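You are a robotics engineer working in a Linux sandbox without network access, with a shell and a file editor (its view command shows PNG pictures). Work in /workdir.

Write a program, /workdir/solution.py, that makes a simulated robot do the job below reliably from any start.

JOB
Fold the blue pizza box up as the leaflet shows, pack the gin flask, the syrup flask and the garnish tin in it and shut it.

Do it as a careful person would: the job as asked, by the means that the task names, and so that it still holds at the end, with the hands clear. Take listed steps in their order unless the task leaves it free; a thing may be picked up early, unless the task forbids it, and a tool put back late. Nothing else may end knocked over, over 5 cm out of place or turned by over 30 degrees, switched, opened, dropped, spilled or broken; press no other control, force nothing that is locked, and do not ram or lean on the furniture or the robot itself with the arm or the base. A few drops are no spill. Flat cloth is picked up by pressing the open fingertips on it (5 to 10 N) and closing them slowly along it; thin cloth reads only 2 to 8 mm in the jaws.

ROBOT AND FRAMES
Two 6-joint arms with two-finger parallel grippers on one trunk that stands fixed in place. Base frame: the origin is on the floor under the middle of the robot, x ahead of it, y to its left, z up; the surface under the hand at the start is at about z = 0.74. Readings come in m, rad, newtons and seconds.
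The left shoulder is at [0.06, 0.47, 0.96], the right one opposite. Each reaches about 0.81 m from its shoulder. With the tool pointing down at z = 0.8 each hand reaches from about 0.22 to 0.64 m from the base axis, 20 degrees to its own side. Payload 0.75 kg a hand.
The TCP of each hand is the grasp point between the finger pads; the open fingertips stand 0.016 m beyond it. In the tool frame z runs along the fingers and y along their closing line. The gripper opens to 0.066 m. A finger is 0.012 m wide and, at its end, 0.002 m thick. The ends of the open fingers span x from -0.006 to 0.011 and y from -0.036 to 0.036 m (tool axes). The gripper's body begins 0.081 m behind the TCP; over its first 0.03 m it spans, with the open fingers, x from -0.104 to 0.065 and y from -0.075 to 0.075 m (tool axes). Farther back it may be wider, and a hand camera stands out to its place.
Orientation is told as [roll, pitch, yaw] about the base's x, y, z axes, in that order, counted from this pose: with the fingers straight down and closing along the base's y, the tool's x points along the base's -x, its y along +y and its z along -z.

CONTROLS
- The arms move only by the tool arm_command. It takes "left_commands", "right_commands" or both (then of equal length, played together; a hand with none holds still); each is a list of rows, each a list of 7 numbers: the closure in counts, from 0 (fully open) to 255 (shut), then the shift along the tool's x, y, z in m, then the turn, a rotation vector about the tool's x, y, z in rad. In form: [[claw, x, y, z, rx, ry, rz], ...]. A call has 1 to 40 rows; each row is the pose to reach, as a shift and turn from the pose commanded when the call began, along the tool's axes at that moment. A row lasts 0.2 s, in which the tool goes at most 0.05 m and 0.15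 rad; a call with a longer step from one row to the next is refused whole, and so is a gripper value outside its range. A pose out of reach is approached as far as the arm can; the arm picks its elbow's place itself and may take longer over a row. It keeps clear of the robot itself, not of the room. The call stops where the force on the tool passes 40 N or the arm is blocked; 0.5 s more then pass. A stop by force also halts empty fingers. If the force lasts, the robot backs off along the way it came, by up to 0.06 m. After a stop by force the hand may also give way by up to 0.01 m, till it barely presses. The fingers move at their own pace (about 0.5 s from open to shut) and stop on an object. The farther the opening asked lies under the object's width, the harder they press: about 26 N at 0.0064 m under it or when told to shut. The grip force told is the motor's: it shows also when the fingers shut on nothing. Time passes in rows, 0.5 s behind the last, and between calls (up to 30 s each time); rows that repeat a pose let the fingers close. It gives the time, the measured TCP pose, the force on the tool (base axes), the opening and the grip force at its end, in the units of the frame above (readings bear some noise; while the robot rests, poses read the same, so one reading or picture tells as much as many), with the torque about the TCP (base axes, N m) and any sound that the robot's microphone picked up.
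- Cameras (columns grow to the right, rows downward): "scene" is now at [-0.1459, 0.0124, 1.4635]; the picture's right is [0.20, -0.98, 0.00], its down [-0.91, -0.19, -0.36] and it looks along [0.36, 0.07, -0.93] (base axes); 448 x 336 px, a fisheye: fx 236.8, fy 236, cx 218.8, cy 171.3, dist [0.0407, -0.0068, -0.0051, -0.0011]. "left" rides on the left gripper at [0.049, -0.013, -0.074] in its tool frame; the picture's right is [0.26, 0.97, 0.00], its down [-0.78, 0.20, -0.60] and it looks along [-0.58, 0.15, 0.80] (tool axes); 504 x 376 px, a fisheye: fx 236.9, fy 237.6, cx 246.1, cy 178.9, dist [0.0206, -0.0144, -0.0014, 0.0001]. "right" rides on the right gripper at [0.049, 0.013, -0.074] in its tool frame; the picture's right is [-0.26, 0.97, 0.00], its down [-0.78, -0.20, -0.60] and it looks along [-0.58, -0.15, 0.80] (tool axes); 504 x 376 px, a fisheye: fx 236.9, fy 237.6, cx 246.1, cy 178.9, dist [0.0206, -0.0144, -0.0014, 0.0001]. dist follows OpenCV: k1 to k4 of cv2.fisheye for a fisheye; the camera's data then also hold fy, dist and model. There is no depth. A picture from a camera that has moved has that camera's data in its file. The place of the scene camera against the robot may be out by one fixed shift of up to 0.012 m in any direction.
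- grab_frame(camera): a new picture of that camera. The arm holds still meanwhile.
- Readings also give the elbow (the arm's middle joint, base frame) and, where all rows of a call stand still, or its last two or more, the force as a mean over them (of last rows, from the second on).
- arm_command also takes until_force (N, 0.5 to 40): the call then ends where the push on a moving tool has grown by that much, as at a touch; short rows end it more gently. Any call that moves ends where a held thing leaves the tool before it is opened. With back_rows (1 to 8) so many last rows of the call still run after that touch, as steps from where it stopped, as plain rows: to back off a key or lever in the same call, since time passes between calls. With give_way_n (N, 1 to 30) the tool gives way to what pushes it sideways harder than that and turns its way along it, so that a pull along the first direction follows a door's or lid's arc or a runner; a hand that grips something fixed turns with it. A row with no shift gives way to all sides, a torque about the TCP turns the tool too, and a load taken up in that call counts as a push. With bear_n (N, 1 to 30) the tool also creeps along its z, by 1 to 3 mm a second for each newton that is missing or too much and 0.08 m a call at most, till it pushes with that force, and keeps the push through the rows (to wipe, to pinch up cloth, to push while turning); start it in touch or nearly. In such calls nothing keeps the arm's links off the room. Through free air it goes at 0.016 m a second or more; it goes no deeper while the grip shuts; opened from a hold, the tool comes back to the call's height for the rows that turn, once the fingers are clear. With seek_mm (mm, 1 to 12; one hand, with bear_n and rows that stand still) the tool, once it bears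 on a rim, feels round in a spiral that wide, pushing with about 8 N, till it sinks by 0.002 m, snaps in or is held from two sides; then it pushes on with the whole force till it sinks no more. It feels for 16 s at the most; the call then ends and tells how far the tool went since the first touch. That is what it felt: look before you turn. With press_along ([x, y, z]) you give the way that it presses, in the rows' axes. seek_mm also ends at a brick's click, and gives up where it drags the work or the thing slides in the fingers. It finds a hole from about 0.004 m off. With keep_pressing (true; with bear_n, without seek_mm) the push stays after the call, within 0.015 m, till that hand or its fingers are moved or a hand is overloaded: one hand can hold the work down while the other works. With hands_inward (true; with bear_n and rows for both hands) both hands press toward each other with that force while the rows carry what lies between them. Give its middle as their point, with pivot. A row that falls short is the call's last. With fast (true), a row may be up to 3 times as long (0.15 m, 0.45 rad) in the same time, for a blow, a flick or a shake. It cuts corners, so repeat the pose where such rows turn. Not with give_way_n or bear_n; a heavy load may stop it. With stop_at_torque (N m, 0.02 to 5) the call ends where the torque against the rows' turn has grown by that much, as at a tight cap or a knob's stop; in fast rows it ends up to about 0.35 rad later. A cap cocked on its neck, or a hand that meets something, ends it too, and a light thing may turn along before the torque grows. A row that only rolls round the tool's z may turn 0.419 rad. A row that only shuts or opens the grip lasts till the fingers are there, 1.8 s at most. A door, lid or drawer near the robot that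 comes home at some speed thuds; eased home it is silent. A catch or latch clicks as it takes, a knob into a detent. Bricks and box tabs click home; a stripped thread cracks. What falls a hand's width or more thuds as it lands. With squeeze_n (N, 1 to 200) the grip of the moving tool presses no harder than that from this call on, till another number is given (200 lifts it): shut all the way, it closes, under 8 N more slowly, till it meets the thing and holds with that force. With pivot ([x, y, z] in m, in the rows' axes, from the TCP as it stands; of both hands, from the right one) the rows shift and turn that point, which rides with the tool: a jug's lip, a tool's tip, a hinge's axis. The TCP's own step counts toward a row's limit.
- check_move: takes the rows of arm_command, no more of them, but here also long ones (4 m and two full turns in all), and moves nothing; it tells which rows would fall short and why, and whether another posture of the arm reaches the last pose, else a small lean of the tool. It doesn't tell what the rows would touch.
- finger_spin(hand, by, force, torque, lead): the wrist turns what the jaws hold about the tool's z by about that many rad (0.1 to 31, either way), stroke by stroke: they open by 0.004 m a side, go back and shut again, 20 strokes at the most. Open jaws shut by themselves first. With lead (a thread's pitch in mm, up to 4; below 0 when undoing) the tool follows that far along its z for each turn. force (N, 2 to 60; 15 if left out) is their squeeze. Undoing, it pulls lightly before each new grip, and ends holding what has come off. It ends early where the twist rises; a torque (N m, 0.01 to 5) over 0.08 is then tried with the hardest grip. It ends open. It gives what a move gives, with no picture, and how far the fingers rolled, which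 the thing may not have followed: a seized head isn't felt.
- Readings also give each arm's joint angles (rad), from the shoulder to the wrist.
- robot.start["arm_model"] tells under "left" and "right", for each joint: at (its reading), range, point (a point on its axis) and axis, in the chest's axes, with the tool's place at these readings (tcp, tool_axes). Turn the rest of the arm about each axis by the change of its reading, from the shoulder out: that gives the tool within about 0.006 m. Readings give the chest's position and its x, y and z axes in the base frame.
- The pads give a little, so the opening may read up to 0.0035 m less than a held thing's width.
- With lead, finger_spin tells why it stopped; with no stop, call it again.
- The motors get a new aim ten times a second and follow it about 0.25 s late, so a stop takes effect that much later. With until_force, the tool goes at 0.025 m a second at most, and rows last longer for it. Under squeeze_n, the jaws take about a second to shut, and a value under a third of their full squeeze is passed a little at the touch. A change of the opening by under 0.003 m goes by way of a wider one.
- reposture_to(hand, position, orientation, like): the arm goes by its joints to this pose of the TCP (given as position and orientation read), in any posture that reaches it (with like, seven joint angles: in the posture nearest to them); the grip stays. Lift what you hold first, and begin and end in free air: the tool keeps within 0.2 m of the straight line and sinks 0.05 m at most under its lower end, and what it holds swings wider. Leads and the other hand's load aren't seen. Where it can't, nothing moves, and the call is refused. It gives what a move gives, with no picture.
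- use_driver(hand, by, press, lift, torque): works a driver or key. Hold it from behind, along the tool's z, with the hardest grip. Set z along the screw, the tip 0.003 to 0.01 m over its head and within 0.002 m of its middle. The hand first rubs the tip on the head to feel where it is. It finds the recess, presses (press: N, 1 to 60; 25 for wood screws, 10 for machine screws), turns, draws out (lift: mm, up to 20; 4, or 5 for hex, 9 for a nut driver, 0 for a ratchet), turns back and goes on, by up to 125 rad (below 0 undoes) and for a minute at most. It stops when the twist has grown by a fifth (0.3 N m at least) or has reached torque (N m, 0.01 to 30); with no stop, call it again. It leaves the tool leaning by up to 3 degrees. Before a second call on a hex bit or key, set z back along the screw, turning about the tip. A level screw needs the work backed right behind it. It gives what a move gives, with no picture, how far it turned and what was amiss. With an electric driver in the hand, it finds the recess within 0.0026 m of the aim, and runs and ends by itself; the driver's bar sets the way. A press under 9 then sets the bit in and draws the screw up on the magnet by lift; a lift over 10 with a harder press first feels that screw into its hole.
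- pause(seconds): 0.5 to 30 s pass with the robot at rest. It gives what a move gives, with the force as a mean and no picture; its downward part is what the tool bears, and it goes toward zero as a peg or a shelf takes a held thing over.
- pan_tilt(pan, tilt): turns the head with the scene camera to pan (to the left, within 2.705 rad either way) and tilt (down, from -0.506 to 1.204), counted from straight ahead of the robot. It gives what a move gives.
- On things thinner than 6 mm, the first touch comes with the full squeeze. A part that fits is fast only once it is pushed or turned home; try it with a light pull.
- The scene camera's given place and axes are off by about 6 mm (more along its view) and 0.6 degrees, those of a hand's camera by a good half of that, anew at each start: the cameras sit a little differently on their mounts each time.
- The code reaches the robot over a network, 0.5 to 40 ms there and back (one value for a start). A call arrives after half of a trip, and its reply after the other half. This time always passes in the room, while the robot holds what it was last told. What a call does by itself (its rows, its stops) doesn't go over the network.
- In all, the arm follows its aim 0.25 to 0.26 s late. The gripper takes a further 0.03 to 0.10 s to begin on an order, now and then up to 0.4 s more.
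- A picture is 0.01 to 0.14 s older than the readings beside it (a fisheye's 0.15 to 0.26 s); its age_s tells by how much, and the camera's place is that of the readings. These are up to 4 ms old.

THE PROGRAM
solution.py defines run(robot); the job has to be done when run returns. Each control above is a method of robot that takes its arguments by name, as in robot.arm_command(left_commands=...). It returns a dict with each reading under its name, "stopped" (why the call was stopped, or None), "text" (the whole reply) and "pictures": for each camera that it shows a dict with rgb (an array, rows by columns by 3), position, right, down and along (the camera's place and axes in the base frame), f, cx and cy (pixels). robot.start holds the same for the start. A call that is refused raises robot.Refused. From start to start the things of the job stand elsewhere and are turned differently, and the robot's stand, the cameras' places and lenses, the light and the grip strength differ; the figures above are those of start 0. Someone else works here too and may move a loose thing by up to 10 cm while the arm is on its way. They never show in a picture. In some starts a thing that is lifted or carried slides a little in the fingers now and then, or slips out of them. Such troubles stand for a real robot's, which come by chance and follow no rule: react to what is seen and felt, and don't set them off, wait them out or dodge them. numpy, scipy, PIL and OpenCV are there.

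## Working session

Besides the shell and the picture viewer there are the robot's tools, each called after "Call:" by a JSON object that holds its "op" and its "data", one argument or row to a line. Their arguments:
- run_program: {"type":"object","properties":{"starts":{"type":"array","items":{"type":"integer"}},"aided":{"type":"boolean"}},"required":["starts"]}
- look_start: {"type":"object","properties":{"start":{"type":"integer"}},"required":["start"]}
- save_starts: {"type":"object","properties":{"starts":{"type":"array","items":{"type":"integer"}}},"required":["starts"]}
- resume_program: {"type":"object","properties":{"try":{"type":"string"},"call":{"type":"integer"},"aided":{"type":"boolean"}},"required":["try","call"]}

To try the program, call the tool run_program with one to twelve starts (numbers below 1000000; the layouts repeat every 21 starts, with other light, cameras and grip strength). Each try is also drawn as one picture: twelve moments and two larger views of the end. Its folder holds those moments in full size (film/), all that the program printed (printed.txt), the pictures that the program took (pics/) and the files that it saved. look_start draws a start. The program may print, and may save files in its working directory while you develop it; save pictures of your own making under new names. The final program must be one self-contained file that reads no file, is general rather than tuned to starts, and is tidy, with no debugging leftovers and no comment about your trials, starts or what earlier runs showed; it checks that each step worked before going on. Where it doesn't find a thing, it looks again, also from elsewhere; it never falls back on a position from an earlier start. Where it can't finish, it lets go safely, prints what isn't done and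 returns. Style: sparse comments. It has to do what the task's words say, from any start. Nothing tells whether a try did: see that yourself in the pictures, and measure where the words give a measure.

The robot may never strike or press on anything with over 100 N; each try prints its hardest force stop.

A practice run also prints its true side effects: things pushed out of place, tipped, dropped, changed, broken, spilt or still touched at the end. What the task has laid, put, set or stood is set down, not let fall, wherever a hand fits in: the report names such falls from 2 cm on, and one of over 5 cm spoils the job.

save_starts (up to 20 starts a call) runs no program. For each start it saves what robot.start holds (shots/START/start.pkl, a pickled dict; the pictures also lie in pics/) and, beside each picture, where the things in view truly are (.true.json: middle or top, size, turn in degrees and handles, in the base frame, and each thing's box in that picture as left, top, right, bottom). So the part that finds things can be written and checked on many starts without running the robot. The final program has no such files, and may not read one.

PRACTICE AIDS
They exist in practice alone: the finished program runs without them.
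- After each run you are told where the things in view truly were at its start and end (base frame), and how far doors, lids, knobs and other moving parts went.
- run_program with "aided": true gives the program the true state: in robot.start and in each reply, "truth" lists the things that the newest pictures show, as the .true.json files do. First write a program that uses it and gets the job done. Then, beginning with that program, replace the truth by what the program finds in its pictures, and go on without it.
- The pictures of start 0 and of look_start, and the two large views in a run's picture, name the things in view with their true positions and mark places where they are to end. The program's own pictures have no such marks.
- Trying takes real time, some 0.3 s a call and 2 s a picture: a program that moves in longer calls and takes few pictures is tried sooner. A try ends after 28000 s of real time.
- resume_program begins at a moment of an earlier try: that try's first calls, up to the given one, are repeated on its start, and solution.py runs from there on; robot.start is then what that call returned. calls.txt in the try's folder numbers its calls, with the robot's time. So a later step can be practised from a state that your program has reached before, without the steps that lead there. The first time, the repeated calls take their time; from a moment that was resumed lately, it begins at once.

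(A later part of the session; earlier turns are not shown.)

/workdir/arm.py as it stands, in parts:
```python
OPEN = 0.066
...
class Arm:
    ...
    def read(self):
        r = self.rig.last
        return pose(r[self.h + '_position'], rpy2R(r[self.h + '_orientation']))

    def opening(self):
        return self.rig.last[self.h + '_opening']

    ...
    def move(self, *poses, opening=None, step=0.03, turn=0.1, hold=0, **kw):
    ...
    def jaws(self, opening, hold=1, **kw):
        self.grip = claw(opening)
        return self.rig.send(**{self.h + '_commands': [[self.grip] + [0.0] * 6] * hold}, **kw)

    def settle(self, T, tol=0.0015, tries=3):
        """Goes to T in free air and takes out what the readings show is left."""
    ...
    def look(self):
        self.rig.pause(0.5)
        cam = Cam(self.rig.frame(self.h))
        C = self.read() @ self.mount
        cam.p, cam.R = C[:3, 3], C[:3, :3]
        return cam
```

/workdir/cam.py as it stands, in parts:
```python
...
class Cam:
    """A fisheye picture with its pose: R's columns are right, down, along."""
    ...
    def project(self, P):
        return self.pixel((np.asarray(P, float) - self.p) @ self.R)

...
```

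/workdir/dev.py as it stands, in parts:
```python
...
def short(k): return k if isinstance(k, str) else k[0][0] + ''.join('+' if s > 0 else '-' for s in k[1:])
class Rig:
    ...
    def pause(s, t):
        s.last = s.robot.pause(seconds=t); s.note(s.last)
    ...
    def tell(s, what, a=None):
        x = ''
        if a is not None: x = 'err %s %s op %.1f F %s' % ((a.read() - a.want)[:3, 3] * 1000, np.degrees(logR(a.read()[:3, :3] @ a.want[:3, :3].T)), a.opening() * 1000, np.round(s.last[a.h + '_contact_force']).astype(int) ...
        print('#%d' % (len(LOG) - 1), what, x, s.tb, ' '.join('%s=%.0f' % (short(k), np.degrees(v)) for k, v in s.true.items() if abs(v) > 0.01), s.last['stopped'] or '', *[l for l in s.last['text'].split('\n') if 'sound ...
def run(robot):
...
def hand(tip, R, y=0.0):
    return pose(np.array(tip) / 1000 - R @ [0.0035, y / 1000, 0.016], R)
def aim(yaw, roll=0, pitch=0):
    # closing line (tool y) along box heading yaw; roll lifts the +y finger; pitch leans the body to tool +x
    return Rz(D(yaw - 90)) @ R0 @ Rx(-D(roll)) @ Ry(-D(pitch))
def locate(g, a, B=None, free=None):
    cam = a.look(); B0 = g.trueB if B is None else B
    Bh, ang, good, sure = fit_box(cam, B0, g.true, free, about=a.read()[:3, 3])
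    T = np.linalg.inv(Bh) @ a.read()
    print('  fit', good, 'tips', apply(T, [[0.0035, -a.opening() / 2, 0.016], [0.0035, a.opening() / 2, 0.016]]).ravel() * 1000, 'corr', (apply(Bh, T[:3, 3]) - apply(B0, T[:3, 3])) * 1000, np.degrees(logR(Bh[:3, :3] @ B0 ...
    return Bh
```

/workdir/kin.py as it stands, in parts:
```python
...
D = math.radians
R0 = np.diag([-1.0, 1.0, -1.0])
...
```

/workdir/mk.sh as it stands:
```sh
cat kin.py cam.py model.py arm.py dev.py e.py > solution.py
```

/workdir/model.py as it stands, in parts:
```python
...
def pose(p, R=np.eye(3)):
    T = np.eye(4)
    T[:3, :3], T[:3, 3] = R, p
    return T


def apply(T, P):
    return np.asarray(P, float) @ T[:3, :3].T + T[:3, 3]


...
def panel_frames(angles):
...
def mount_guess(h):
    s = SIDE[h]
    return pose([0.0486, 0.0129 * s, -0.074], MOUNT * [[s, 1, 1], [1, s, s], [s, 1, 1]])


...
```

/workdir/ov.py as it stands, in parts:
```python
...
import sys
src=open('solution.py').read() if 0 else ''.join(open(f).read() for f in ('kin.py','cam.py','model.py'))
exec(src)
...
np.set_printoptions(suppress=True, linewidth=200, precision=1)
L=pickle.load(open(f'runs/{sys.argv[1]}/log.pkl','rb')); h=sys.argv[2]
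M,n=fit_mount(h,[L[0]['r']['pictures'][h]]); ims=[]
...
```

View /workdir/v/a.png

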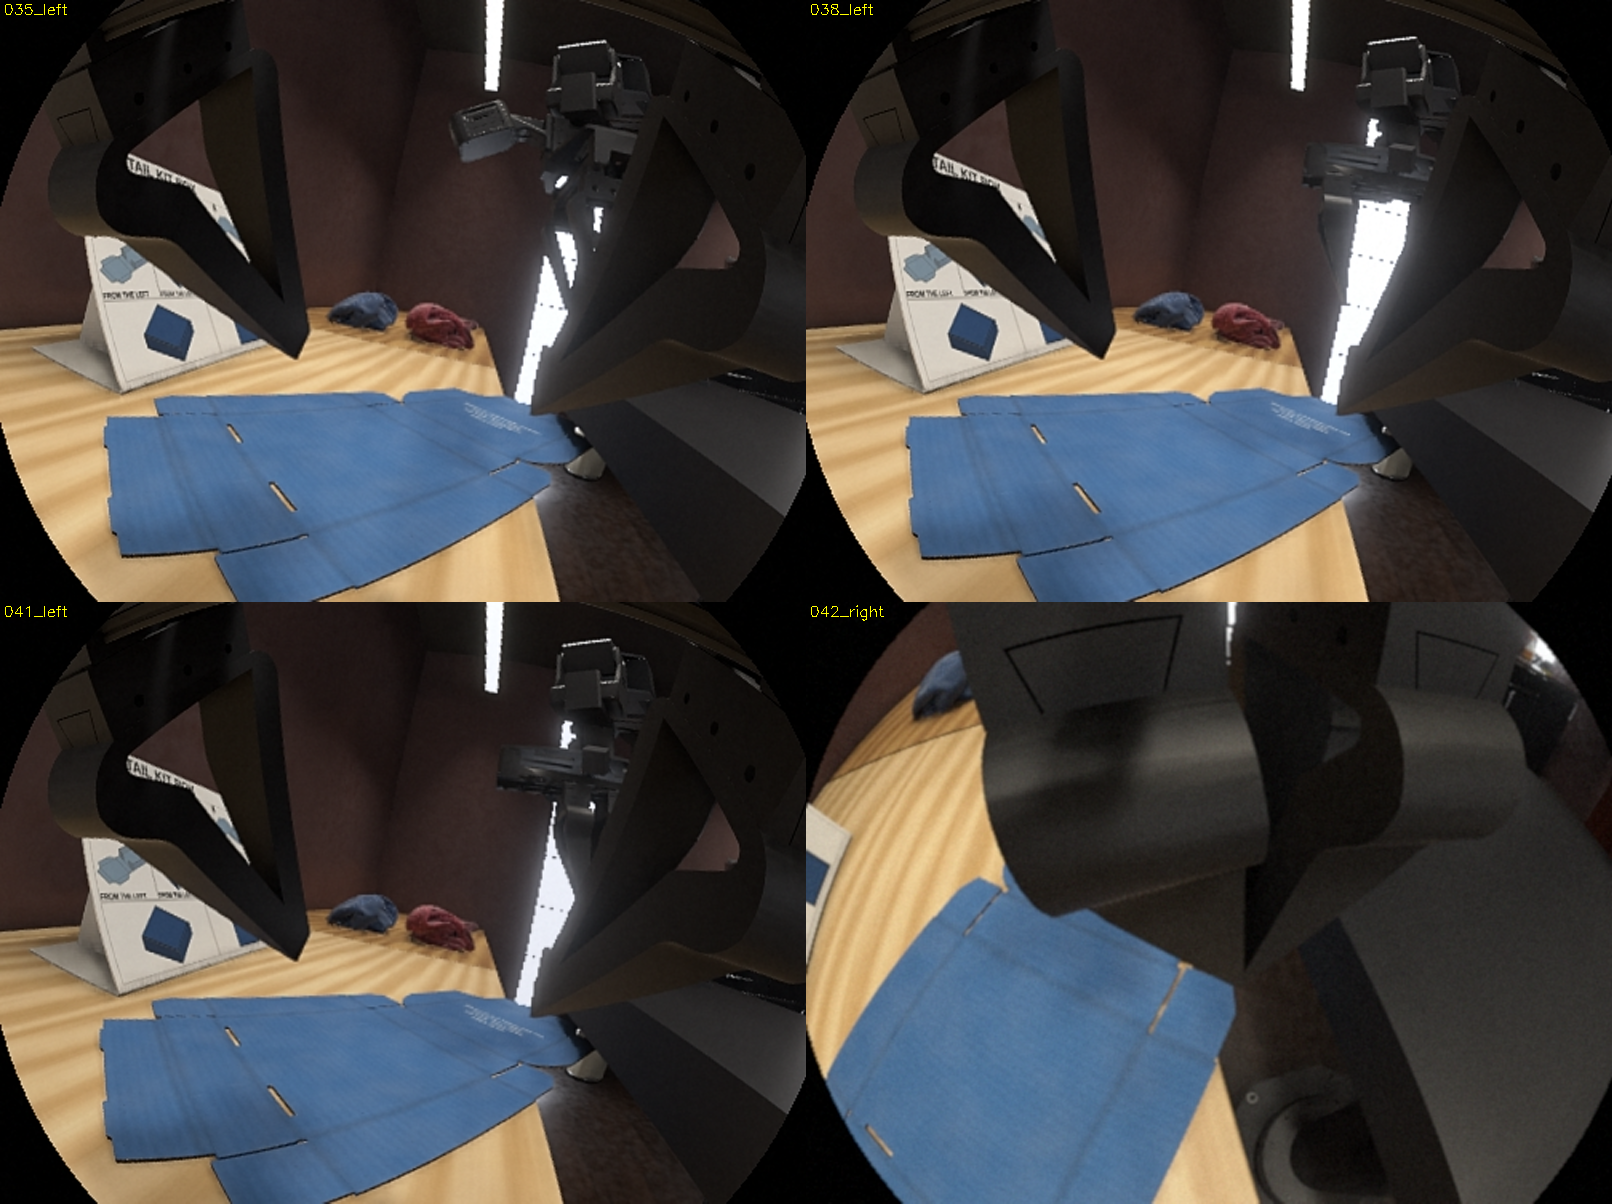

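```bash
cd /workdir; sed -n '/^def main/,$p' runs/016_start3/solution.py; cat runs/016_start3/printed.txt | cut -c1-220
```

```text
def main(g):
    a, l = g.right, g.left
    B = g.trueB
    a.move(pose([0.42, -0.27, 0.97], R0))
    L = lambda z: B @ hand([-45, 15, z], aim(180, 0, -38))
    l.move(L(80)); l.move(L(10)); l.move(L(-6), step=0.01); g.tell('hold', l)
    H = lambda x, z, roll=-6: B @ hand([x, -40, z], aim(0, roll), 33)
    for sq in (4, 2.5, 7):
        B = g.trueB
        a.move(H(150, 60), opening=OPEN)
        a.settle(H(148, 18))
        B = locate(g, a, g.trueB)
        a.move(H(146, -4), step=0.01); g.tell('down', a)
        a.jaws(0, hold=1, squeeze_n=sq); g.tell('squeeze', a); print(g.last['right_grasp_force'])
        for x, z in ((146, 3), (145, 10), (142, 18), (138, 26), (130, 34), (120, 40)):
            a.move(H(x, z), step=0.005); g.tell('up %d' % z, a)
            if a.opening() < 0.02: break
        if g.true['side', 1] > 0.3: break
    locate(g, a, B)
    a.jaws(OPEN, hold=2); a.move(H(150, 40)); g.tell('off')
    g.pause(5); g.tell('wait')
#4 hold err [ 4.8 -5.6 15.5] [-1.3 -1.1  0.3] op 66.0 F [-9 16 19] ([0.355, -0.127, 0.741], -6.0, 0)  
  fit 185 tips [ 83.4 -39.5  25.3 149.  -41.3  18.3] corr [-0.7  1.4 -0.2] [ 0.8 -0.3  1.7]
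#10 down err [0.3 1.2 4.2] [-0.1 -0.2 -0.4] op 65.1 F [ 3  0 13] ([0.356, -0.129, 0.741], -6.0, 0)  
#11 squeeze err [ 6. -1.  3.] [ 0.2 -1.1 -0.1] op 45.3 F [-3 -6  5] ([0.355, -0.129, 0.741], -6.0, 0)  
2.5
#12 up 3 err [ 3.8 -3.3 -1.7] [-0.3 -0.3 -0.4] op 45.3 F [16  6 -8] ([0.353, -0.131, 0.741], -7.0, 0) s+=2 
#13 up 10 err [ 4.1 -3.8 -2.7] [-0.3 -0.3 -0.4] op 45.3 F [ 22   9 -10] ([0.353, -0.131, 0.742], -7.0, 0) s+=8 
#14 up 18 err [-2.1  0.7 -1.1] [-0.4  0.3 -0.4] op 31.2 F [10  6 -7] ([0.353, -0.131, 0.741], -7.0, 0)  
#15 up 26 err [-1.6  1.3 -0.9] [-0.5  0.3 -0.2] op 16.5 F [12  7 -6] ([0.353, -0.131, 0.741], -7.0, 0)  
  fit 185 tips [ 81.1 -40.7  24.9 146.7 -42.3  17.7] corr [-0.2  1.2 -0.3] [ 0.7 -0.3  1.6]
#23 down err [-0.9  1.6  4.5] [ 0.2  0.1 -0.2] op 65.4 F [ 2 -1 14] ([0.353, -0.131, 0.741], -7.0, 0)  
#24 squeeze err [2.8 0.9 3.5] [ 0.4 -0.8  0.1] op 54.6 F [3 0 6] ([0.353, -0.132, 0.741], -7.0, 0)  
2.0
#25 up 3 err [ 1.2 -0.4  0.2] [-0.1 -0.4  0.4] op 54.9 F [ 18  10 -10] ([0.352, -0.132, 0.742], -7.0, 0) s+=4 
#26 up 10 err [ 1.5 -1.3 -1.4] [-0.2 -0.2  0.4] op 54.9 F [ 18   8 -10] ([0.352, -0.133, 0.742], -7.0, 0) s+=9 
#27 up 18 err [-3.7  0.9  0.6] [-0.2  0.4 -0. ] op 42.0 F [14  8 -6] ([0.352, -0.133, 0.741], -7.0, 0)  
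#28 up 26 err [-2.5  1.   0.1] [-0.2  0.4 -0. ] op 30.0 F [10  6 -7] ([0.352, -0.133, 0.741], -7.0, 0)  
#29 up 34 err [-2.5  1.   0.5] [-0.   0.2  0.1] op 8.1 F [13  8 -6] ([0.352, -0.133, 0.741], -7.0, 0)  
  fit 184 tips [ 85.5 -38.7  27.9 150.9 -39.6  21.4] corr [-0.6 -0.2 -0.1] [ 0.8 -0.3  1. ]
#37 down err [ 1.  -0.1  4.3] [ 0.1 -0.1 -0.2] op 65.4 F [2 2 9] ([0.352, -0.133, 0.741], -7.0, 0)  
#38 squeeze err [ 9.2 -7.5  3. ] [ 0.  -1.1 -0.6] op 30.0 F [-1 -7  2] ([0.349, -0.135, 0.741], -9.0, 0)  
4.4
#39 up 3 err [ 8.6 -8.9  2.7] [-0.2 -0.7 -0.8] op 28.5 F [22  6 -9] ([0.348, -0.136, 0.742], -9.0, 0) s+=8 
#40 up 10 err [ 9.4 -9.6  2.1] [-0.2 -1.1 -1.1] op 25.2 F [25  6 -9] ([0.348, -0.137, 0.742], -9.0, 0) s+=14 
#41 up 18 err [-0.8  0.6  1.7] [ 0.2  0.1 -0.1] op 14.7 F [11  8 -6] ([0.348, -0.137, 0.741], -9.0, 0) s+=1 
  fit 62 tips [113.4 -32.7  23.4 113.4 -32.7  23.4] corr [-6.  -6.3 -0.2] [ 0.1 -0.  -2.2]
#45 off  ([0.348, -0.137, 0.741], -9.0, 0) s+=1 
#46 wait  ([0.348, -0.137, 0.741], -9.0, 0) s+=1 
```

View /workdir/runs/016_start3/film/06_44s.png

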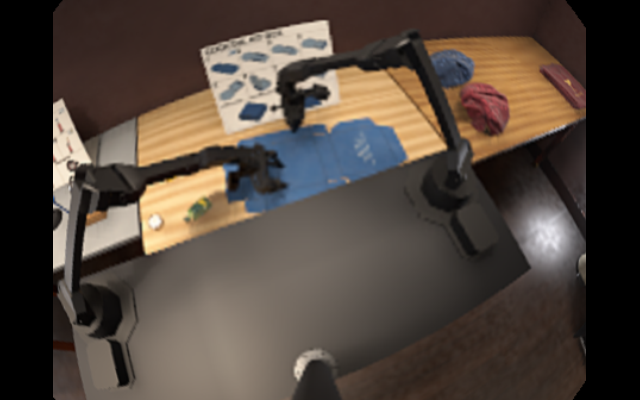

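```bash
cd /workdir; python3 - <<'E'
s=open('dev.py').read()
s=s.replace("'%s=%.0f' % (short(k), np.degrees(v))","'%s=%.1f' % (short(k), np.degrees(v))").replace("if abs(v) > 0.01)","if abs(v) > 0.005)")
open('dev.py','w').write(s)
E
cat > e.py <<'E'
def end_of(t):
    F = panel_frames({'front': D(t), 'top': D(t * .5), 'inner': D(t * .45)})
    return apply(F['inner'], [0, 0.202, 0])[1:] * 1000
def main(g):
    a, l = g.left, g.right
    B = g.trueB
    a.move(pose([0.36, 0.16, 0.97], R0))
    L = lambda z: B @ hand([0, -10, z], aim(180, 0, 0))
    l.move(L(80)); l.move(L(10)); l.move(L(-12), step=0.01); g.tell('hold', l)
    H = lambda y, z, roll=-6: B @ hand([0, y, z], aim(90, roll), 33)
    for sq in (4, 4):
        B = g.trueB
        a.move(H(210, 60), opening=OPEN)
        a.settle(H(208, 18))
        B = locate(g, a, g.trueB)
        a.move(H(206, -4), step=0.01); g.tell('down', a)
        a.jaws(0, hold=1, squeeze_n=sq); g.tell('squeeze', a)
        for t in (3, 6, 10, 14, 18, 22, 26, 30, 35, 40):
            y, z = end_of(t)
            a.move(H(y + 4, z), step=0.005); g.tell('up %d' % z, a)
            if a.opening() < 0.015 or (t > 5 and g.true['front'] < D(t / 3)): break
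        a.jaws(OPEN, hold=2); a.move(H(215, 90)); g.tell('off')
        g.pause(5); g.tell('wait')
E
sh mk.sh
```

```text
(no output)
```

Call:
{"op": "run_program", "data": {
  "starts": [3],
  "aided": true
}}

```text
start 3: the program ran to its end; ended at 51 s after 28 calls; force stops 0; side effects: kit is still touched; picture: runs/018_start3/film.png
truly, at the start (base frame, m): blue pizza box middle [0.352, -0.12, 0.741], turned 174.0 degrees; gin flask middle [0.299, 0.174, 0.751], turned 25.0 degrees; blue pizza box inside top [0.352, -0.122, 0.743], turned 174.0 degrees; syrup flask middle [0.469, 0.218, 0.751], turned -167.0 degrees; garnish tin middle [0.309, 0.311, 0.752], turned 52.0 degrees; blue pizza box front wall middle [0.365, 0.002, 0.741], turned to -0.0 degrees (shut 90.0, open 0.0); blue pizza box right side middle [0.236, -0.108, 0.741], turned to 0.0 degrees (shut 90.0, open 0.0); blue pizza box left side middle [0.469, -0.132, 0.741], turned to 0.0 degrees (shut 90.0, open 0.0); blue pizza box wall top middle [0.368, 0.03, 0.741], turned to -0.0 degrees (shut 90.0, open 0.0); blue pizza box back wall middle [0.34, -0.242, 0.741], turned to -0.0 degrees (shut 90.0, open 0.0); blue pizza box right front ear middle [0.248, 0.014, 0.741], turned to -0.0 degrees (shut 90.0, open 0.0); blue pizza box inner wall middle [0.371, 0.059, 0.741], turned to 0.0 degrees (shut 90.0, open 0.0); blue pizza box left front ear middle [0.481, -0.01, 0.741], turned to -0.0 degrees (shut 90.0, open 0.0); blue pizza box right back ear middle [0.223, -0.229, 0.741], turned to 0.0 degrees (shut 90.0, open 0.0); blue pizza box left back ear middle [0.456, -0.253, 0.741], turned to 0.0 degrees (shut 90.0, open 0.0); leaflet middle [0.643, -0.186,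 0.873], turned -92.0 degrees
truly, at the end (base frame, m): blue pizza box middle [0.355, -0.116, 0.741], turned 174.0 degrees; gin flask middle [0.299, 0.174, 0.751], turned 25.0 degrees; blue pizza box inside top [0.355, -0.118, 0.743], turned 174.0 degrees; syrup flask middle [0.469, 0.218, 0.751], turned -167.0 degrees; garnish tin middle [0.309, 0.311, 0.752], turned 52.0 degrees; blue pizza box inner wall middle [0.373, 0.062, 0.742], turned to 0.7 degrees (shut 90.0, open 0.0); blue pizza box wall top middle [0.371, 0.034, 0.742], turned to 0.6 degrees (shut 90.0, open 0.0); blue pizza box back wall middle [0.343, -0.238, 0.741], turned to 0.1 degrees (shut 90.0, open 0.0); blue pizza box left side middle [0.472, -0.128, 0.742], turned to 0.0 degrees (shut 90.0, open 0.0); blue pizza box right side middle [0.239, -0.104, 0.742], turned to 0.1 degrees (shut 90.0, open 0.0); blue pizza box front wall middle [0.368, 0.005, 0.742], turned to 0.0 degrees (shut 90.0, open 0.0); blue pizza box left back ear middle [0.459, -0.25, 0.742], turned to 0.1 degrees (shut 90.0, open 0.0); blue pizza box right back ear middle [0.226, -0.226, 0.742], turned to 0.1 degrees (shut 90.0, open 0.0); blue pizza box left front ear middle [0.484, -0.007, 0.742], turned to -0.0 degrees (shut 90.0, open 0.0); blue pizza box right front ear middle [0.251, 0.017, 0.742], turned to 0.0 degrees (shut 90.0, open 0.0); blue pizza box lid middle [0.331, -0.354, 0.742], turned to -0.1 degrees (shut 90.0, open 0.0)
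truly, parts that move: blue pizza box front wall turns from 90 (shut) to 0 (open) degrees: -0 at the start, -0 to 3.3 on the way, 0 at the end; blue pizza box right side turns from 90 (shut) to 0 (open) degrees: 0 at the start, 0 to 0.1 on the way, 0.1 at the end; blue pizza box left side turns from 90 (shut) to 0 (open) degrees: 0 at the start, 0 to 0 on the way, 0 at the end; blue pizza box wall top turns from 90 (shut) to 0 (open) degrees: -0 at the start, -0 to 1.8 on the way, 0.6 at the end; blue pizza box back wall turns from 90 (shut) to 0 (open) degrees: -0 at the start, -0 to 0.1 on the way, 0.1 at the end; blue pizza box right front ear turns from 90 (shut) to 0 (open) degrees: -0 at the start, -0 to -0 on the way, 0 at the end; blue pizza box inner wall turns from 90 (shut) to 0 (open) degrees: 0 at the start, 0 to 1.5 on the way, 0.7 at the end; blue pizza box left front ear turns from 90 (shut) to 0 (open) degrees: -0 at the start, -0 to -0 on the way, -0 at the end
#4 hold err [ 0.8 -1.4 15. ] [ 0.6 -0.2  0.4] op 66.0 F [-13 -17  28] ([0.352, -0.12, 0.741], -6.0, 0)  
  fit 71 tips [  1.8 140.7  23.3   1.6 206.4  17.9] corr [-1.1 -0.7  1.1] [-1.5  0.6 -0.6]
#10 down err [1.5 0.4 4. ] [ 0.1 -0.2  0.3] op 66.0 F [ 1 -2 13] ([0.353, -0.119, 0.741], -6.0, 0)  
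#11 squeeze err [2.5 4.3 3.7] [0.3 0.1 0.8] op 57.6 F [-4  6 15] ([0.354, -0.118, 0.741], -6.0, 0)  
#12 up 8 err [ 1.9  4.1 -3.4] [0.2 0.1 0.3] op 40.8 F [ 6 -7 -9] ([0.354, -0.118, 0.741], -6.0, 0)  
#13 up 16 err [ 2.2  3.1 -2.4] [ 0.4 -0.2  0.3] op 25.8 F [-1  1 -8] ([0.354, -0.118, 0.741], -6.0, 0)  
#15 off  ([0.354, -0.118, 0.741], -6.0, 0)  
#16 wait  ([0.354, -0.117, 0.741], -6.0, 0)  
  fit 70 tips [  1.7 142.5  22.6   1.3 208.3  17.8] corr [-0.9 -0.8  1.1] [-1.5  0.6 -0.5]
#21 down err [ 0.7 -2.   4.2] [-0.  -0.4  0.2] op 66.0 F [ 3 -3 13] ([0.354, -0.117, 0.741], -6.0, 0)  
#22 squeeze err [1.5 0.8 3.6] [ 0.2 -0.   0.7] op 59.7 F [-4  4 15] ([0.355, -0.117, 0.741], -6.0, 0)  
#23 up 8 err [ 1.5  6.  -4.3] [1.  0.4 0.5] op 45.6 F [ 9 -6 -6] ([0.355, -0.117, 0.741], -6.0, 0) front=2.1 top=0.5 
#24 up 16 err [ 2.   8.6 -8.1] [1.5 0.6 0.3] op 40.5 F [  0   7 -10] ([0.355, -0.117, 0.741], -6.0, 0) front=3.3 top=1.8 inner=1.5 
#25 up 26 err [ 2.  -1.5  1. ] [ 0.2 -0.4 -0. ] op 26.4 F [ 6 -7 -5] ([0.355, -0.117, 0.741], -6.0, 0) top=0.6 inner=0.7 
#27 off  ([0.355, -0.117, 0.741], -6.0, 0) top=0.6 inner=0.7 
#28 wait  ([0.355, -0.116, 0.741], -6.0, 0) top=0.6 inner=0.7
```

```bash
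cd /workdir; python3 - <<'E'
s=open('dev.py').read()
s=s.replace("def locate(","def tipat(g, a, s=1):\n    return apply(np.linalg.inv(g.trueB) @ a.read(), [0.0035, s * a.opening() / 2, 0.016]) * 1000\ndef locate(")
open('dev.py','w').write(s)
E
cat > e.py <<'E'
def end_of(t):
    F = panel_frames({'front': D(t), 'top': D(t * .5), 'inner': D(t * .45)})
    return apply(F['inner'], [0, 0.202, 0])[1:] * 1000
def main(g):
    a, l = g.left, g.right
    B = g.trueB
    a.move(pose([0.36, 0.16, 0.97], R0))
    L = lambda z: B @ hand([0, -10, z], aim(180, 0, 0))
    l.move(L(80)); l.move(L(10)); l.move(L(-12), step=0.01); g.tell('hold', l)
    H = lambda y, z, roll=-12: B @ hand([0, y, z], aim(90, roll), 33)
    for sq in (2.5, 2.5):
        B = g.trueB
        a.move(H(210, 60), opening=OPEN)
        a.settle(H(208, 18))
        B = locate(g, a, g.trueB)
        a.move(H(206, -5), step=0.01); g.tell('down', a)
        a.jaws(0, hold=1, squeeze_n=sq); g.tell('squeeze', a); a.look()
        for t in (0.5, 1.5, 2.5, 3.5, 4.5, 5.5, 7, 8.5, 10, 12, 14, 17, 20, 24):
            y, z = end_of(t)
            a.move(H(y + 4, z), step=0.005); a.look(); g.tell('up %d %s %s op %.1f' % (z, tipat(g, a), g.last['left_grasp_force'], a.opening() * 1000))
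            if a.opening() < 0.015 or (t > 3 and g.true['front'] < D(t / 5)): break
        a.jaws(OPEN, hold=2); a.move(H(215, 90)); g.tell('off')
E
sh mk.sh
```

```text
(no output)
```

Call:
{"op": "run_program", "data": {
  "starts": [3],
  "aided": true
}}

```text
start 3: the program ran to its end; ended at 51 s after 46 calls; force stops 0; side effects: kit is still touched; picture: runs/019_start3/film.png
truly, at the start (base frame, m): blue pizza box middle [0.352, -0.12, 0.741], turned 174.0 degrees; gin flask middle [0.299, 0.174, 0.751], turned 25.0 degrees; blue pizza box inside top [0.352, -0.122, 0.743], turned 174.0 degrees; syrup flask middle [0.469, 0.218, 0.751], turned -167.0 degrees; garnish tin middle [0.309, 0.311, 0.752], turned 52.0 degrees; blue pizza box front wall middle [0.365, 0.002, 0.741], turned to -0.0 degrees (shut 90.0, open 0.0); blue pizza box right side middle [0.236, -0.108, 0.741], turned to 0.0 degrees (shut 90.0, open 0.0); blue pizza box left side middle [0.469, -0.132, 0.741], turned to 0.0 degrees (shut 90.0, open 0.0); blue pizza box wall top middle [0.368, 0.03, 0.741], turned to -0.0 degrees (shut 90.0, open 0.0); blue pizza box back wall middle [0.34, -0.242, 0.741], turned to -0.0 degrees (shut 90.0, open 0.0); blue pizza box right front ear middle [0.248, 0.014, 0.741], turned to -0.0 degrees (shut 90.0, open 0.0); blue pizza box inner wall middle [0.371, 0.059, 0.741], turned to 0.0 degrees (shut 90.0, open 0.0); blue pizza box left front ear middle [0.481, -0.01, 0.741], turned to -0.0 degrees (shut 90.0, open 0.0); blue pizza box right back ear middle [0.223, -0.229, 0.741], turned to 0.0 degrees (shut 90.0, open 0.0); blue pizza box left back ear middle [0.456, -0.253, 0.741], turned to 0.0 degrees (shut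 90.0, open 0.0); leaflet middle [0.643, -0.186, 0.873], turned -92.0 degrees
truly, at the end (base frame, m): blue pizza box middle [0.355, -0.116, 0.741], turned 174.0 degrees; gin flask middle [0.299, 0.174, 0.751], turned 25.0 degrees; blue pizza box inside top [0.355, -0.118, 0.743], turned 174.0 degrees; syrup flask middle [0.469, 0.218, 0.751], turned -167.0 degrees; garnish tin middle [0.309, 0.311, 0.752], turned 52.0 degrees; blue pizza box inner wall middle [0.373, 0.063, 0.742], turned to -0.0 degrees (shut 90.0, open 0.0); blue pizza box wall top middle [0.37, 0.035, 0.742], turned to -0.0 degrees (shut 90.0, open 0.0); blue pizza box back wall middle [0.343, -0.238, 0.741], turned to 0.1 degrees (shut 90.0, open 0.0); blue pizza box left side middle [0.472, -0.128, 0.742], turned to 0.0 degrees (shut 90.0, open 0.0); blue pizza box right side middle [0.239, -0.104, 0.742], turned to 0.1 degrees (shut 90.0, open 0.0); blue pizza box front wall middle [0.368, 0.006, 0.742], turned to 0.0 degrees (shut 90.0, open 0.0); blue pizza box left back ear middle [0.46, -0.249, 0.742], turned to 0.1 degrees (shut 90.0, open 0.0); blue pizza box right back ear middle [0.227, -0.225, 0.742], turned to 0.1 degrees (shut 90.0, open 0.0); blue pizza box left front ear middle [0.484, -0.006, 0.742], turned to -0.0 degrees (shut 90.0, open 0.0); blue pizza box right front ear middle [0.251, 0.018, 0.742], turned to -0.0 degrees (shut 90.0, open 0.0); blue pizza box lid middle [0.331, -0.354, 0.742], turned to -0.1 degrees (shut 90.0, open 0.0)
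truly, parts that move: blue pizza box front wall turns from 90 (shut) to 0 (open) degrees: -0 at the start, -0 to -0 on the way, 0 at the end; blue pizza box right side turns from 90 (shut) to 0 (open) degrees: 0 at the start, 0 to 0.1 on the way, 0.1 at the end; blue pizza box left side turns from 90 (shut) to 0 (open) degrees: 0 at the start, 0 to 0 on the way, 0 at the end; blue pizza box wall top turns from 90 (shut) to 0 (open) degrees: -0 at the start, -0 to -0 on the way, -0 at the end; blue pizza box back wall turns from 90 (shut) to 0 (open) degrees: -0 at the start, -0 to 0.1 on the way, 0.1 at the end; blue pizza box right front ear turns from 90 (shut) to 0 (open) degrees: -0 at the start, -0 to -0 on the way, -0 at the end; blue pizza box inner wall turns from 90 (shut) to 0 (open) degrees: 0 at the start, 0 to 0 on the way, -0 at the end; blue pizza box left front ear turns from 90 (shut) to 0 (open) degrees: -0 at the start, -0 to -0 on the way, -0 at the end
#4 hold err [ 0.9 -1.  15. ] [ 0.5 -0.3  0.4] op 66.0 F [ -9 -13  30] ([0.353, -0.119, 0.741], -6.0, 0)  
  fit 71 tips [  0.9 144.   28.6   0.2 208.9  16.7] corr [-0.3 -0.4  1.7] [-1.4  0.2 -0.4]
#12 down err [4.3 0.6 5.7] [-0.5 -0.2  1. ] op 66.0 F [-6  6 12] ([0.354, -0.118, 0.741], -6.0, 0)  
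#13 squeeze err [4.9 2.6 4.1] [-0.1 -0.2  1. ] op 56.7 F [ 0  2 14] ([0.354, -0.117, 0.741], -6.0, 0)  
#18 up 1 [  5.4 201.2   4.2] 1.5 op 45.0  ([0.354, -0.117, 0.741], -6.0, 0)  
#21 up 4 [  2.1 182.4  12.3] 0.1 op 13.5  ([0.355, -0.117, 0.741], -6.0, 0)  
#23 off  ([0.355, -0.117, 0.741], -6.0, 0)  
  fit 72 tips [  0.7 143.8  28.7   0.6 208.4  16.8] corr [-0.5  0.3  1.3] [-1.5  0.2 -0.3]
#29 down err [-0.3  0.8  5.7] [0.4 0.3 0.3] op 66.0 F [ 1  0 16] ([0.355, -0.116, 0.741], -6.0, 0)  
#30 squeeze err [0.2 2.6 5.4] [-0.   0.2  0.8] op 62.7 F [-1  2 19] ([0.355, -0.116, 0.741], -6.0, 0)  
#35 up 1 [  1.1 200.8   3.8] 1.4 op 44.7  ([0.355, -0.116, 0.741], -6.0, 0)  
#38 up 4 [  0.9 200.9   4.1] 1.9 op 44.4  ([0.355, -0.116, 0.741], -6.0, 0)  
#41 up 6 [ -3.  185.    9.8] 0.0 op 16.2  ([0.355, -0.116, 0.741], -6.0, 0)  
#44 up 9 [ -2.3 176.5  14.8] 13.3 op 0.0  ([0.355, -0.116, 0.741], -6.0, 0)  
#46 off  ([0.355, -0.116, 0.741], -6.0, 0)
```

```bash
cd /workdir; cat > crop.py <<'E'
# usage: crop.py run cam finger(+-1) half scale cols idx... : zoom on a fingertip
import sys,pickle
exec(''.join(open(f).read() for f in ('kin.py','cam.py','model.py')))
L=pickle.load(open(f'runs/{sys.argv[1]}/log.pkl','rb')); h=sys.argv[2]; s=int(sys.argv[3]); half=int(sys.argv[4]); K=int(sys.argv[5]); cols=int(sys.argv[6])
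M=mount_guess(h); ims=[]
idx=list(map(int,sys.argv[7:])) or [i for i,e in enumerate(L) if i and h in e['r'].get('pictures',{})]
for i in idx:
    e=L[i]; c=Cam(e['r']['pictures'][h]); c.p,c.R=M[:3,3],M[:3,:3]
    u,v=np.round(c.project([0.0035,s*e['last'][h+'_opening']/2,0.016])).astype(int)
    im=np.pad(c.rgb[...,::-1],((half,half),(half,half),(0,0)))[v:v+2*half,u:u+2*half]
    im=(255*(im/255.)**.7).astype(np.uint8)
    im=cv2.resize(im,None,fx=K,fy=K,interpolation=cv2.INTER_CUBIC); cv2.putText(im,str(i),(3,16),0,.6,(0,255,255),2); ims.append(im)
while len(ims)%cols: ims.append(ims[0]*0)
cv2.imwrite('v/a.png',np.vstack([np.hstack(ims[i:i+cols]) for i in range(0,len(ims),cols)]))
E
python3 crop.py 019_start3 left 1 40 4 4
```

```text
(no output)
```

View /workdir/v/a.png

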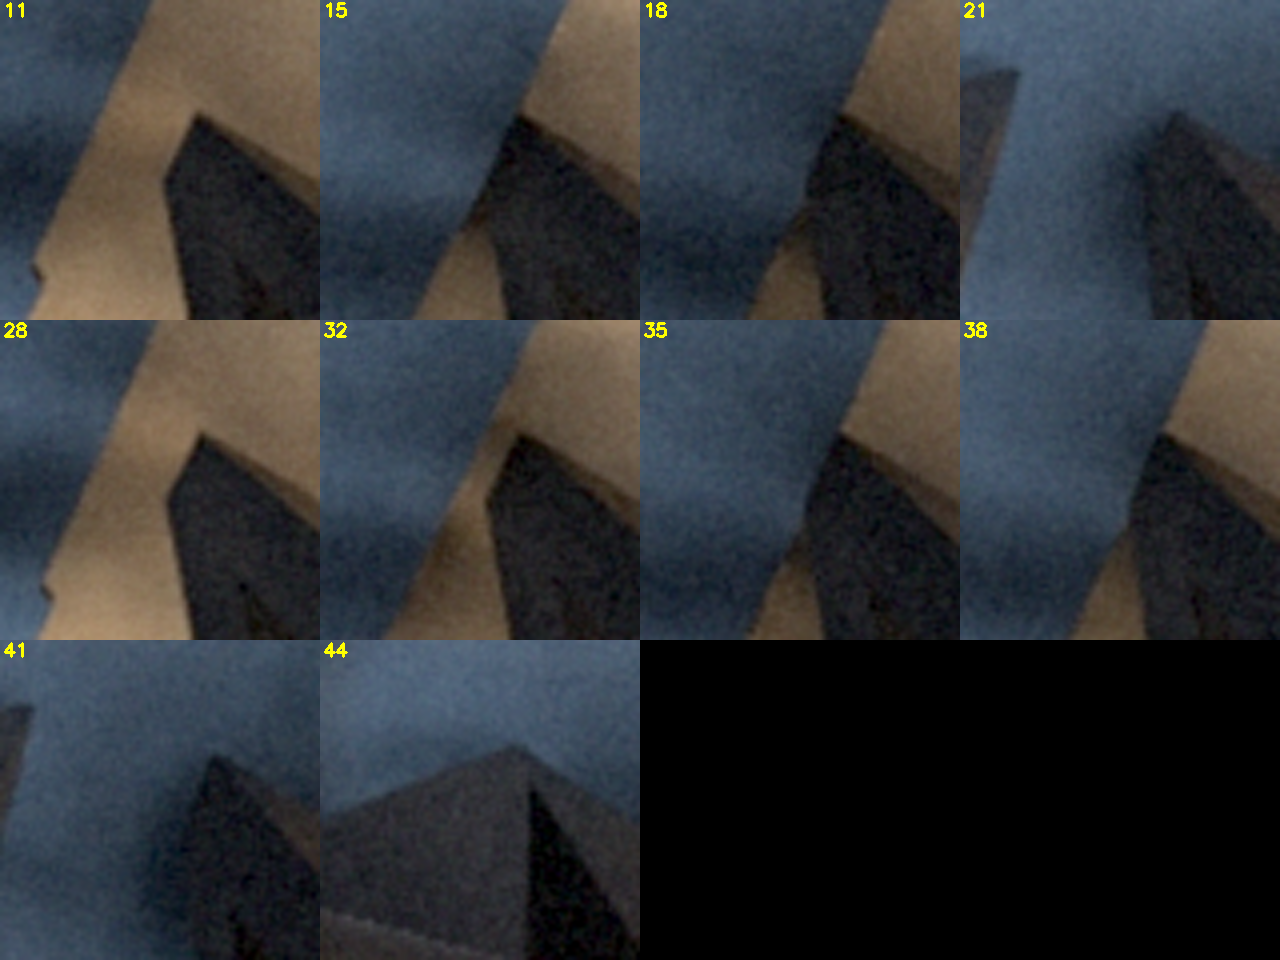

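```bash
cd /workdir; python3 ov.py 019_start3 left 11 15 18 28 32 35 38 41; cat runs/019_start3/calls.txt | sed -n 28,42p | cut -c1-200
```

```text
11 71 tips [  0.9 144.   28.6   0.2 208.9  16.7] read [  0.4 143.4  31.2   0.1 208.   17.7] 
15 61 tips [  4.2 147.1  12.8   3.3 202.6   0.8] read [  4.8 146.9  14.5   4.2 202.    1.2] 
18 49 tips [  5.3 157.5  12.6   4.7 201.5   3.2] read [  5.7 157.4  14.4   5.4 201.2   4.2] 
28 72 tips [  0.7 143.8  28.7   0.6 208.4  16.8] read [ -0.1 143.8  31.    0.2 208.1  17.3] 
32 69 tips [ -0.5 144.8  14.1  -1.4 205.8   0.9] read [ -0.3 144.3  16.1  -0.9 204.9   1.4] 
35 49 tips [  0.5 157.6  12.1   0.2 201.4   3.2] read [  1.1 157.3  13.7   1.1 200.8   3.8] 
38 49 tips [  0.5 157.9  12.1   0.3 201.4   3.1] read [  1.  157.6  13.9   0.9 200.9   4.1] 
41 55 tips [ -0.6 170.3  10.4  -0.8 186.1   7.2] read [ -2.9 169.2  13.4  -3.  185.    9.8] 
28 32.0 s grab_frame
29 33.2 s arm_command
30 38.7 s arm_command
31 39.7 s pause
32 39.7 s grab_frame
33 41.4 s arm_command
34 42.4 s pause
35 42.4 s grab_frame
36 43.1 s arm_command
37 44.1 s pause
38 44.1 s grab_frame
39 45.4 s arm_command
40 46.4 s pause
41 46.4 s grab_frame
42 47.2 s arm_command
```

```bash
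cd /workdir; cat > e.py <<'E'
def end_of(t):
    F = panel_frames({'front': D(t), 'top': D(t * .5), 'inner': D(t * .45)})
    return apply(F['inner'], [0, 0.202, 0])[1:] * 1000
def main(g):
    a, l = g.left, g.right
    B = g.trueB
    a.move(pose([0.36, 0.16, 0.97], R0))
    L = lambda z: B @ hand([0, -10, z], aim(180, 0, 0))
    l.move(L(80)); l.move(L(10)); l.move(L(-12), step=0.01); g.tell('hold', l)
    H = lambda y, z, roll=-6: B @ hand([0, y, z], aim(90, roll), 33)
    for sq, top in ((6, 16), (6, 30)):
        B = g.trueB
        a.move(H(210, 60), opening=OPEN)
        a.settle(H(208, 18))
        B = locate(g, a, g.trueB)
        a.move(H(206, -3), step=0.01); g.tell('down', a)
        a.jaws(0, hold=1, squeeze_n=sq); g.tell('squeeze', a); locate(g, a, B)
        a.move(*[H(end_of(t)[0] + 4, end_of(t)[1]) for t in np.arange(4, top + 1, 4)], step=0.015)
        g.tell('up %s %s op %.1f' % (tipat(g, a), g.last['left_grasp_force'], a.opening() * 1000))
        for i in range(4):
            a.look(); g.tell('wait %s op %.1f' % (tipat(g, a), a.opening() * 1000))
            if a.opening() < 0.01: break
        a.jaws(OPEN, hold=2); a.move(H(225, 90)); g.tell('off')
E
sh mk.sh
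```

```text
(no output)
```

Call:
{"op": "run_program", "data": {
  "starts": [3],
  "aided": true
}}

```text
start 3: the program ran to its end; ended at 45 s after 38 calls; force stops 0; side effects: kit is still touched; picture: runs/020_start3/film.png
truly, at the start (base frame, m): blue pizza box middle [0.352, -0.12, 0.741], turned 174.0 degrees; gin flask middle [0.299, 0.174, 0.751], turned 25.0 degrees; blue pizza box inside top [0.352, -0.122, 0.743], turned 174.0 degrees; syrup flask middle [0.469, 0.218, 0.751], turned -167.0 degrees; garnish tin middle [0.309, 0.311, 0.752], turned 52.0 degrees; blue pizza box front wall middle [0.365, 0.002, 0.741], turned to -0.0 degrees (shut 90.0, open 0.0); blue pizza box right side middle [0.236, -0.108, 0.741], turned to 0.0 degrees (shut 90.0, open 0.0); blue pizza box left side middle [0.469, -0.132, 0.741], turned to 0.0 degrees (shut 90.0, open 0.0); blue pizza box wall top middle [0.368, 0.03, 0.741], turned to -0.0 degrees (shut 90.0, open 0.0); blue pizza box back wall middle [0.34, -0.242, 0.741], turned to -0.0 degrees (shut 90.0, open 0.0); blue pizza box right front ear middle [0.248, 0.014, 0.741], turned to -0.0 degrees (shut 90.0, open 0.0); blue pizza box inner wall middle [0.371, 0.059, 0.741], turned to 0.0 degrees (shut 90.0, open 0.0); blue pizza box left front ear middle [0.481, -0.01, 0.741], turned to -0.0 degrees (shut 90.0, open 0.0); blue pizza box right back ear middle [0.223, -0.229, 0.741], turned to 0.0 degrees (shut 90.0, open 0.0); blue pizza box left back ear middle [0.456, -0.253, 0.741], turned to 0.0 degrees (shut 90.0, open 0.0); leaflet middle [0.643, -0.186, 0.873], turned -92.0 degrees
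truly, at the end (base frame, m): blue pizza box middle [0.356, -0.116, 0.741], turned 174.0 degrees; gin flask middle [0.299, 0.174, 0.751], turned 25.0 degrees; blue pizza box inside top [0.355, -0.118, 0.743], turned 174.0 degrees; syrup flask middle [0.469, 0.218, 0.751], turned -167.0 degrees; garnish tin middle [0.309, 0.311, 0.752], turned 52.0 degrees; blue pizza box inner wall middle [0.374, 0.063, 0.742], turned to 0.0 degrees (shut 90.0, open 0.0); blue pizza box back wall middle [0.343, -0.238, 0.741], turned to 0.1 degrees (shut 90.0, open 0.0); blue pizza box left side middle [0.472, -0.128, 0.742], turned to 0.0 degrees (shut 90.0, open 0.0); blue pizza box wall top middle [0.371, 0.034, 0.742], turned to -0.1 degrees (shut 90.0, open 0.0); blue pizza box right side middle [0.239, -0.104, 0.742], turned to 0.1 degrees (shut 90.0, open 0.0); blue pizza box front wall middle [0.368, 0.006, 0.742], turned to 0.1 degrees (shut 90.0, open 0.0); blue pizza box left back ear middle [0.46, -0.249, 0.742], turned to 0.1 degrees (shut 90.0, open 0.0); blue pizza box right back ear middle [0.227, -0.225, 0.742], turned to 0.1 degrees (shut 90.0, open 0.0); blue pizza box left front ear middle [0.484, -0.006, 0.742], turned to -0.0 degrees (shut 90.0, open 0.0); blue pizza box right front ear middle [0.252, 0.018, 0.742], turned to -0.0 degrees (shut 90.0, open 0.0); blue pizza box lid middle [0.331, -0.354, 0.742], turned to -0.1 degrees (shut 90.0, open 0.0)
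truly, parts that move: blue pizza box front wall turns from 90 (shut) to 0 (open) degrees: -0 at the start, -0 to 0.1 on the way, 0.1 at the end; blue pizza box right side turns from 90 (shut) to 0 (open) degrees: 0 at the start, 0 to 0.1 on the way, 0.1 at the end; blue pizza box left side turns from 90 (shut) to 0 (open) degrees: 0 at the start, 0 to 0 on the way, 0 at the end; blue pizza box wall top turns from 90 (shut) to 0 (open) degrees: -0 at the start, -0.1 to -0 on the way, -0.1 at the end; blue pizza box back wall turns from 90 (shut) to 0 (open) degrees: -0 at the start, -0 to 0.1 on the way, 0.1 at the end; blue pizza box right front ear turns from 90 (shut) to 0 (open) degrees: -0 at the start, -0 to -0 on the way, -0 at the end; blue pizza box inner wall turns from 90 (shut) to 0 (open) degrees: 0 at the start, 0 to 0 on the way, 0 at the end; blue pizza box left front ear turns from 90 (shut) to 0 (open) degrees: -0 at the start, -0 to -0 on the way, -0 at the end
#4 hold err [ 1.2 -0.9 14.7] [ 0.5 -0.2  0.8] op 66.0 F [-13 -16  28] ([0.353, -0.119, 0.741], -6.0, 0)  
  fit 70 tips [  2.5 142.   22.3   2.  207.8  17.3] corr [-1.8 -0.8  0.9] [-1.4  0.5 -0.5]
#10 down err [1.6 2.2 3.1] [ 0.1 -0.   0.5] op 66.0 F [ 6 -7 15] ([0.354, -0.118, 0.741], -6.0, 0)  
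#11 squeeze err [2.9 7.  2.4] [0.5 0.4 0.9] op 54.0 F [-1  5 16] ([0.354, -0.117, 0.741], -6.0, 0)  
  fit 53 tips [  1.3 154.1   4.8   0.1 205.7   0. ] corr [1.7 1.5 0.1] [-0.   0.2  0. ]
#14 up [  0.7 188.9  36.9] 0.0 op 39.6  ([0.354, -0.117, 0.741], -6.0, 0)  
#16 wait [  0.6 180.6  40.1] op 24.6  ([0.355, -0.117, 0.741], -6.0, 0)  
#18 wait [  0.7 172.7  41.3] op 9.3  ([0.355, -0.117, 0.741], -6.0, 0)  
#20 off  ([0.355, -0.117, 0.741], -6.0, 0)  
  fit 70 tips [  2.6 143.2  24.9   1.8 209.   19.7] corr [-1.6 -1.   1. ] [-1.5  0.4 -0.5]
#28 down err [ 3.8 -0.3  3.8] [-0.2 -0.3  0.5] op 66.0 F [ 2 -4  6] ([0.355, -0.116, 0.741], -6.0, 0)  
#29 squeeze err [5.6 6.9 2. ] [0.5 0.3 1.3] op 44.1 F [ 2  4 11] ([0.355, -0.116, 0.741], -6.0, 0)  
  fit 48 tips [  3.8 160.2   4.3   3.1 201.4   0.5] corr [ 1.4  0.7 -0. ] [-0.1  0.2  0. ]
#32 up [  1.1 161.1  73.7] 0.0 op 28.8  ([0.355, -0.116, 0.741], -6.0, 0)  
#34 wait [  1.1 155.8  74.9] op 18.9  ([0.355, -0.116, 0.741], -6.0, 0)  
#36 wait [  1.1 150.5  75.9] op 8.7  ([0.355, -0.116, 0.741], -6.0, 0)  
#38 off  ([0.356, -0.116, 0.741], -6.0, 0)
```

```bash
cd /workdir; cat runs/020_start3/calls.txt | sed -n '10,19p;28,38p' | tr '\n' ';'; ls runs/020_start3/film; python3 - <<'E'
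import pickle
L=pickle.load(open('runs/020_start3/log.pkl','rb'))
for i in (11,12,14,15,29,30,32,33): print(i,L[i]['last']['t'],L[i]['last']['left_opening'],L[i]['last']['left_grasp_force'],L[i]['last']['stopped'])
E
```

```text
10 13.3 s arm_command;11 18.9 s arm_command;12 19.9 s pause;13 19.9 s grab_frame;14 21.3 s arm_command;15 22.3 s pause;16 22.3 s grab_frame;17 23.3 s pause;18 23.3 s grab_frame;19 24.6 s arm_command;28 32.0 s arm_command;29 37.5 s arm_command;30 38.5 s pause;31 38.5 s grab_frame;32 40.5 s arm_command;33 41.5 s pause;34 41.5 s grab_frame;35 42.5 s pause;36 42.5 s grab_frame;37 43.8 s arm_command;38 44.8 s arm_command;00_0s.png
01_5s.png
02_5s.png
03_10s.png
04_19s.png
05_25s.png
06_25s.png
07_30s.png
08_37s.png
09_43s.png
10_43s.png
11_45s.png
11 18.9 0.054 3.9 None
12 19.9 0.0519 5.5 None
14 21.3 0.0396 0.0 None
15 22.3 0.0246 0.1 None
29 37.5 0.0441 4.0 None
30 38.5 0.0414 4.7 None
32 40.5 0.0288 0.0 None
33 41.5 0.0189 0.0 None
```

```bash
cd /workdir; cat > e.py <<'E'
def main(g):
    a, l = g.right, g.left
    B = g.trueB
    a.move(pose([0.42, -0.27, 0.97], R0))
    L = lambda z: B @ hand([-25, 15, z], aim(180, 0, -38))
    l.move(L(80)); l.move(L(10)); l.move(L(-8), step=0.01); g.tell('hold', l)
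    def H(t, roll, out=2, dz=0):
        r = 51.3
        return B @ hand([91.5 + r * math.cos(D(t)) + out, -40, r * math.sin(D(t)) + dz], aim(0, roll), 33)
    for sq, r0, k in ((4, -15, 0), (4, -6, 1), (4, -6, 0), (2.5, -6, 1)):
        B = g.trueB
        a.move(H(0, r0, 6, 60), opening=OPEN)
        a.settle(H(0, r0, 4, 18))
        B = locate(g, a, g.trueB)
        a.move(H(0, r0, 1.5, -3), step=0.01)
        a.jaws(0, hold=1, squeeze_n=sq); g.tell('squeeze %s' % tipat(g, a), a)
        for t in (2, 5, 8, 11, 14, 18, 22, 26, 30, 35, 40):
            a.move(H(t, r0 + k * t), step=0.005, turn=0.04); s = np.degrees(g.true['side', 1])
            print('   t %d s %.1f tip %s op %.1f f %.1f' % (t, s, tipat(g, a), a.opening() * 1000, g.last['right_grasp_force']))
            if a.opening() < 0.02 or (t > 6 and s < t / 3): break
        a.jaws(OPEN, hold=2); a.move(H(0, r0, 6, 60)); g.tell('off')
E
sh mk.sh
```

```text
(no output)
```

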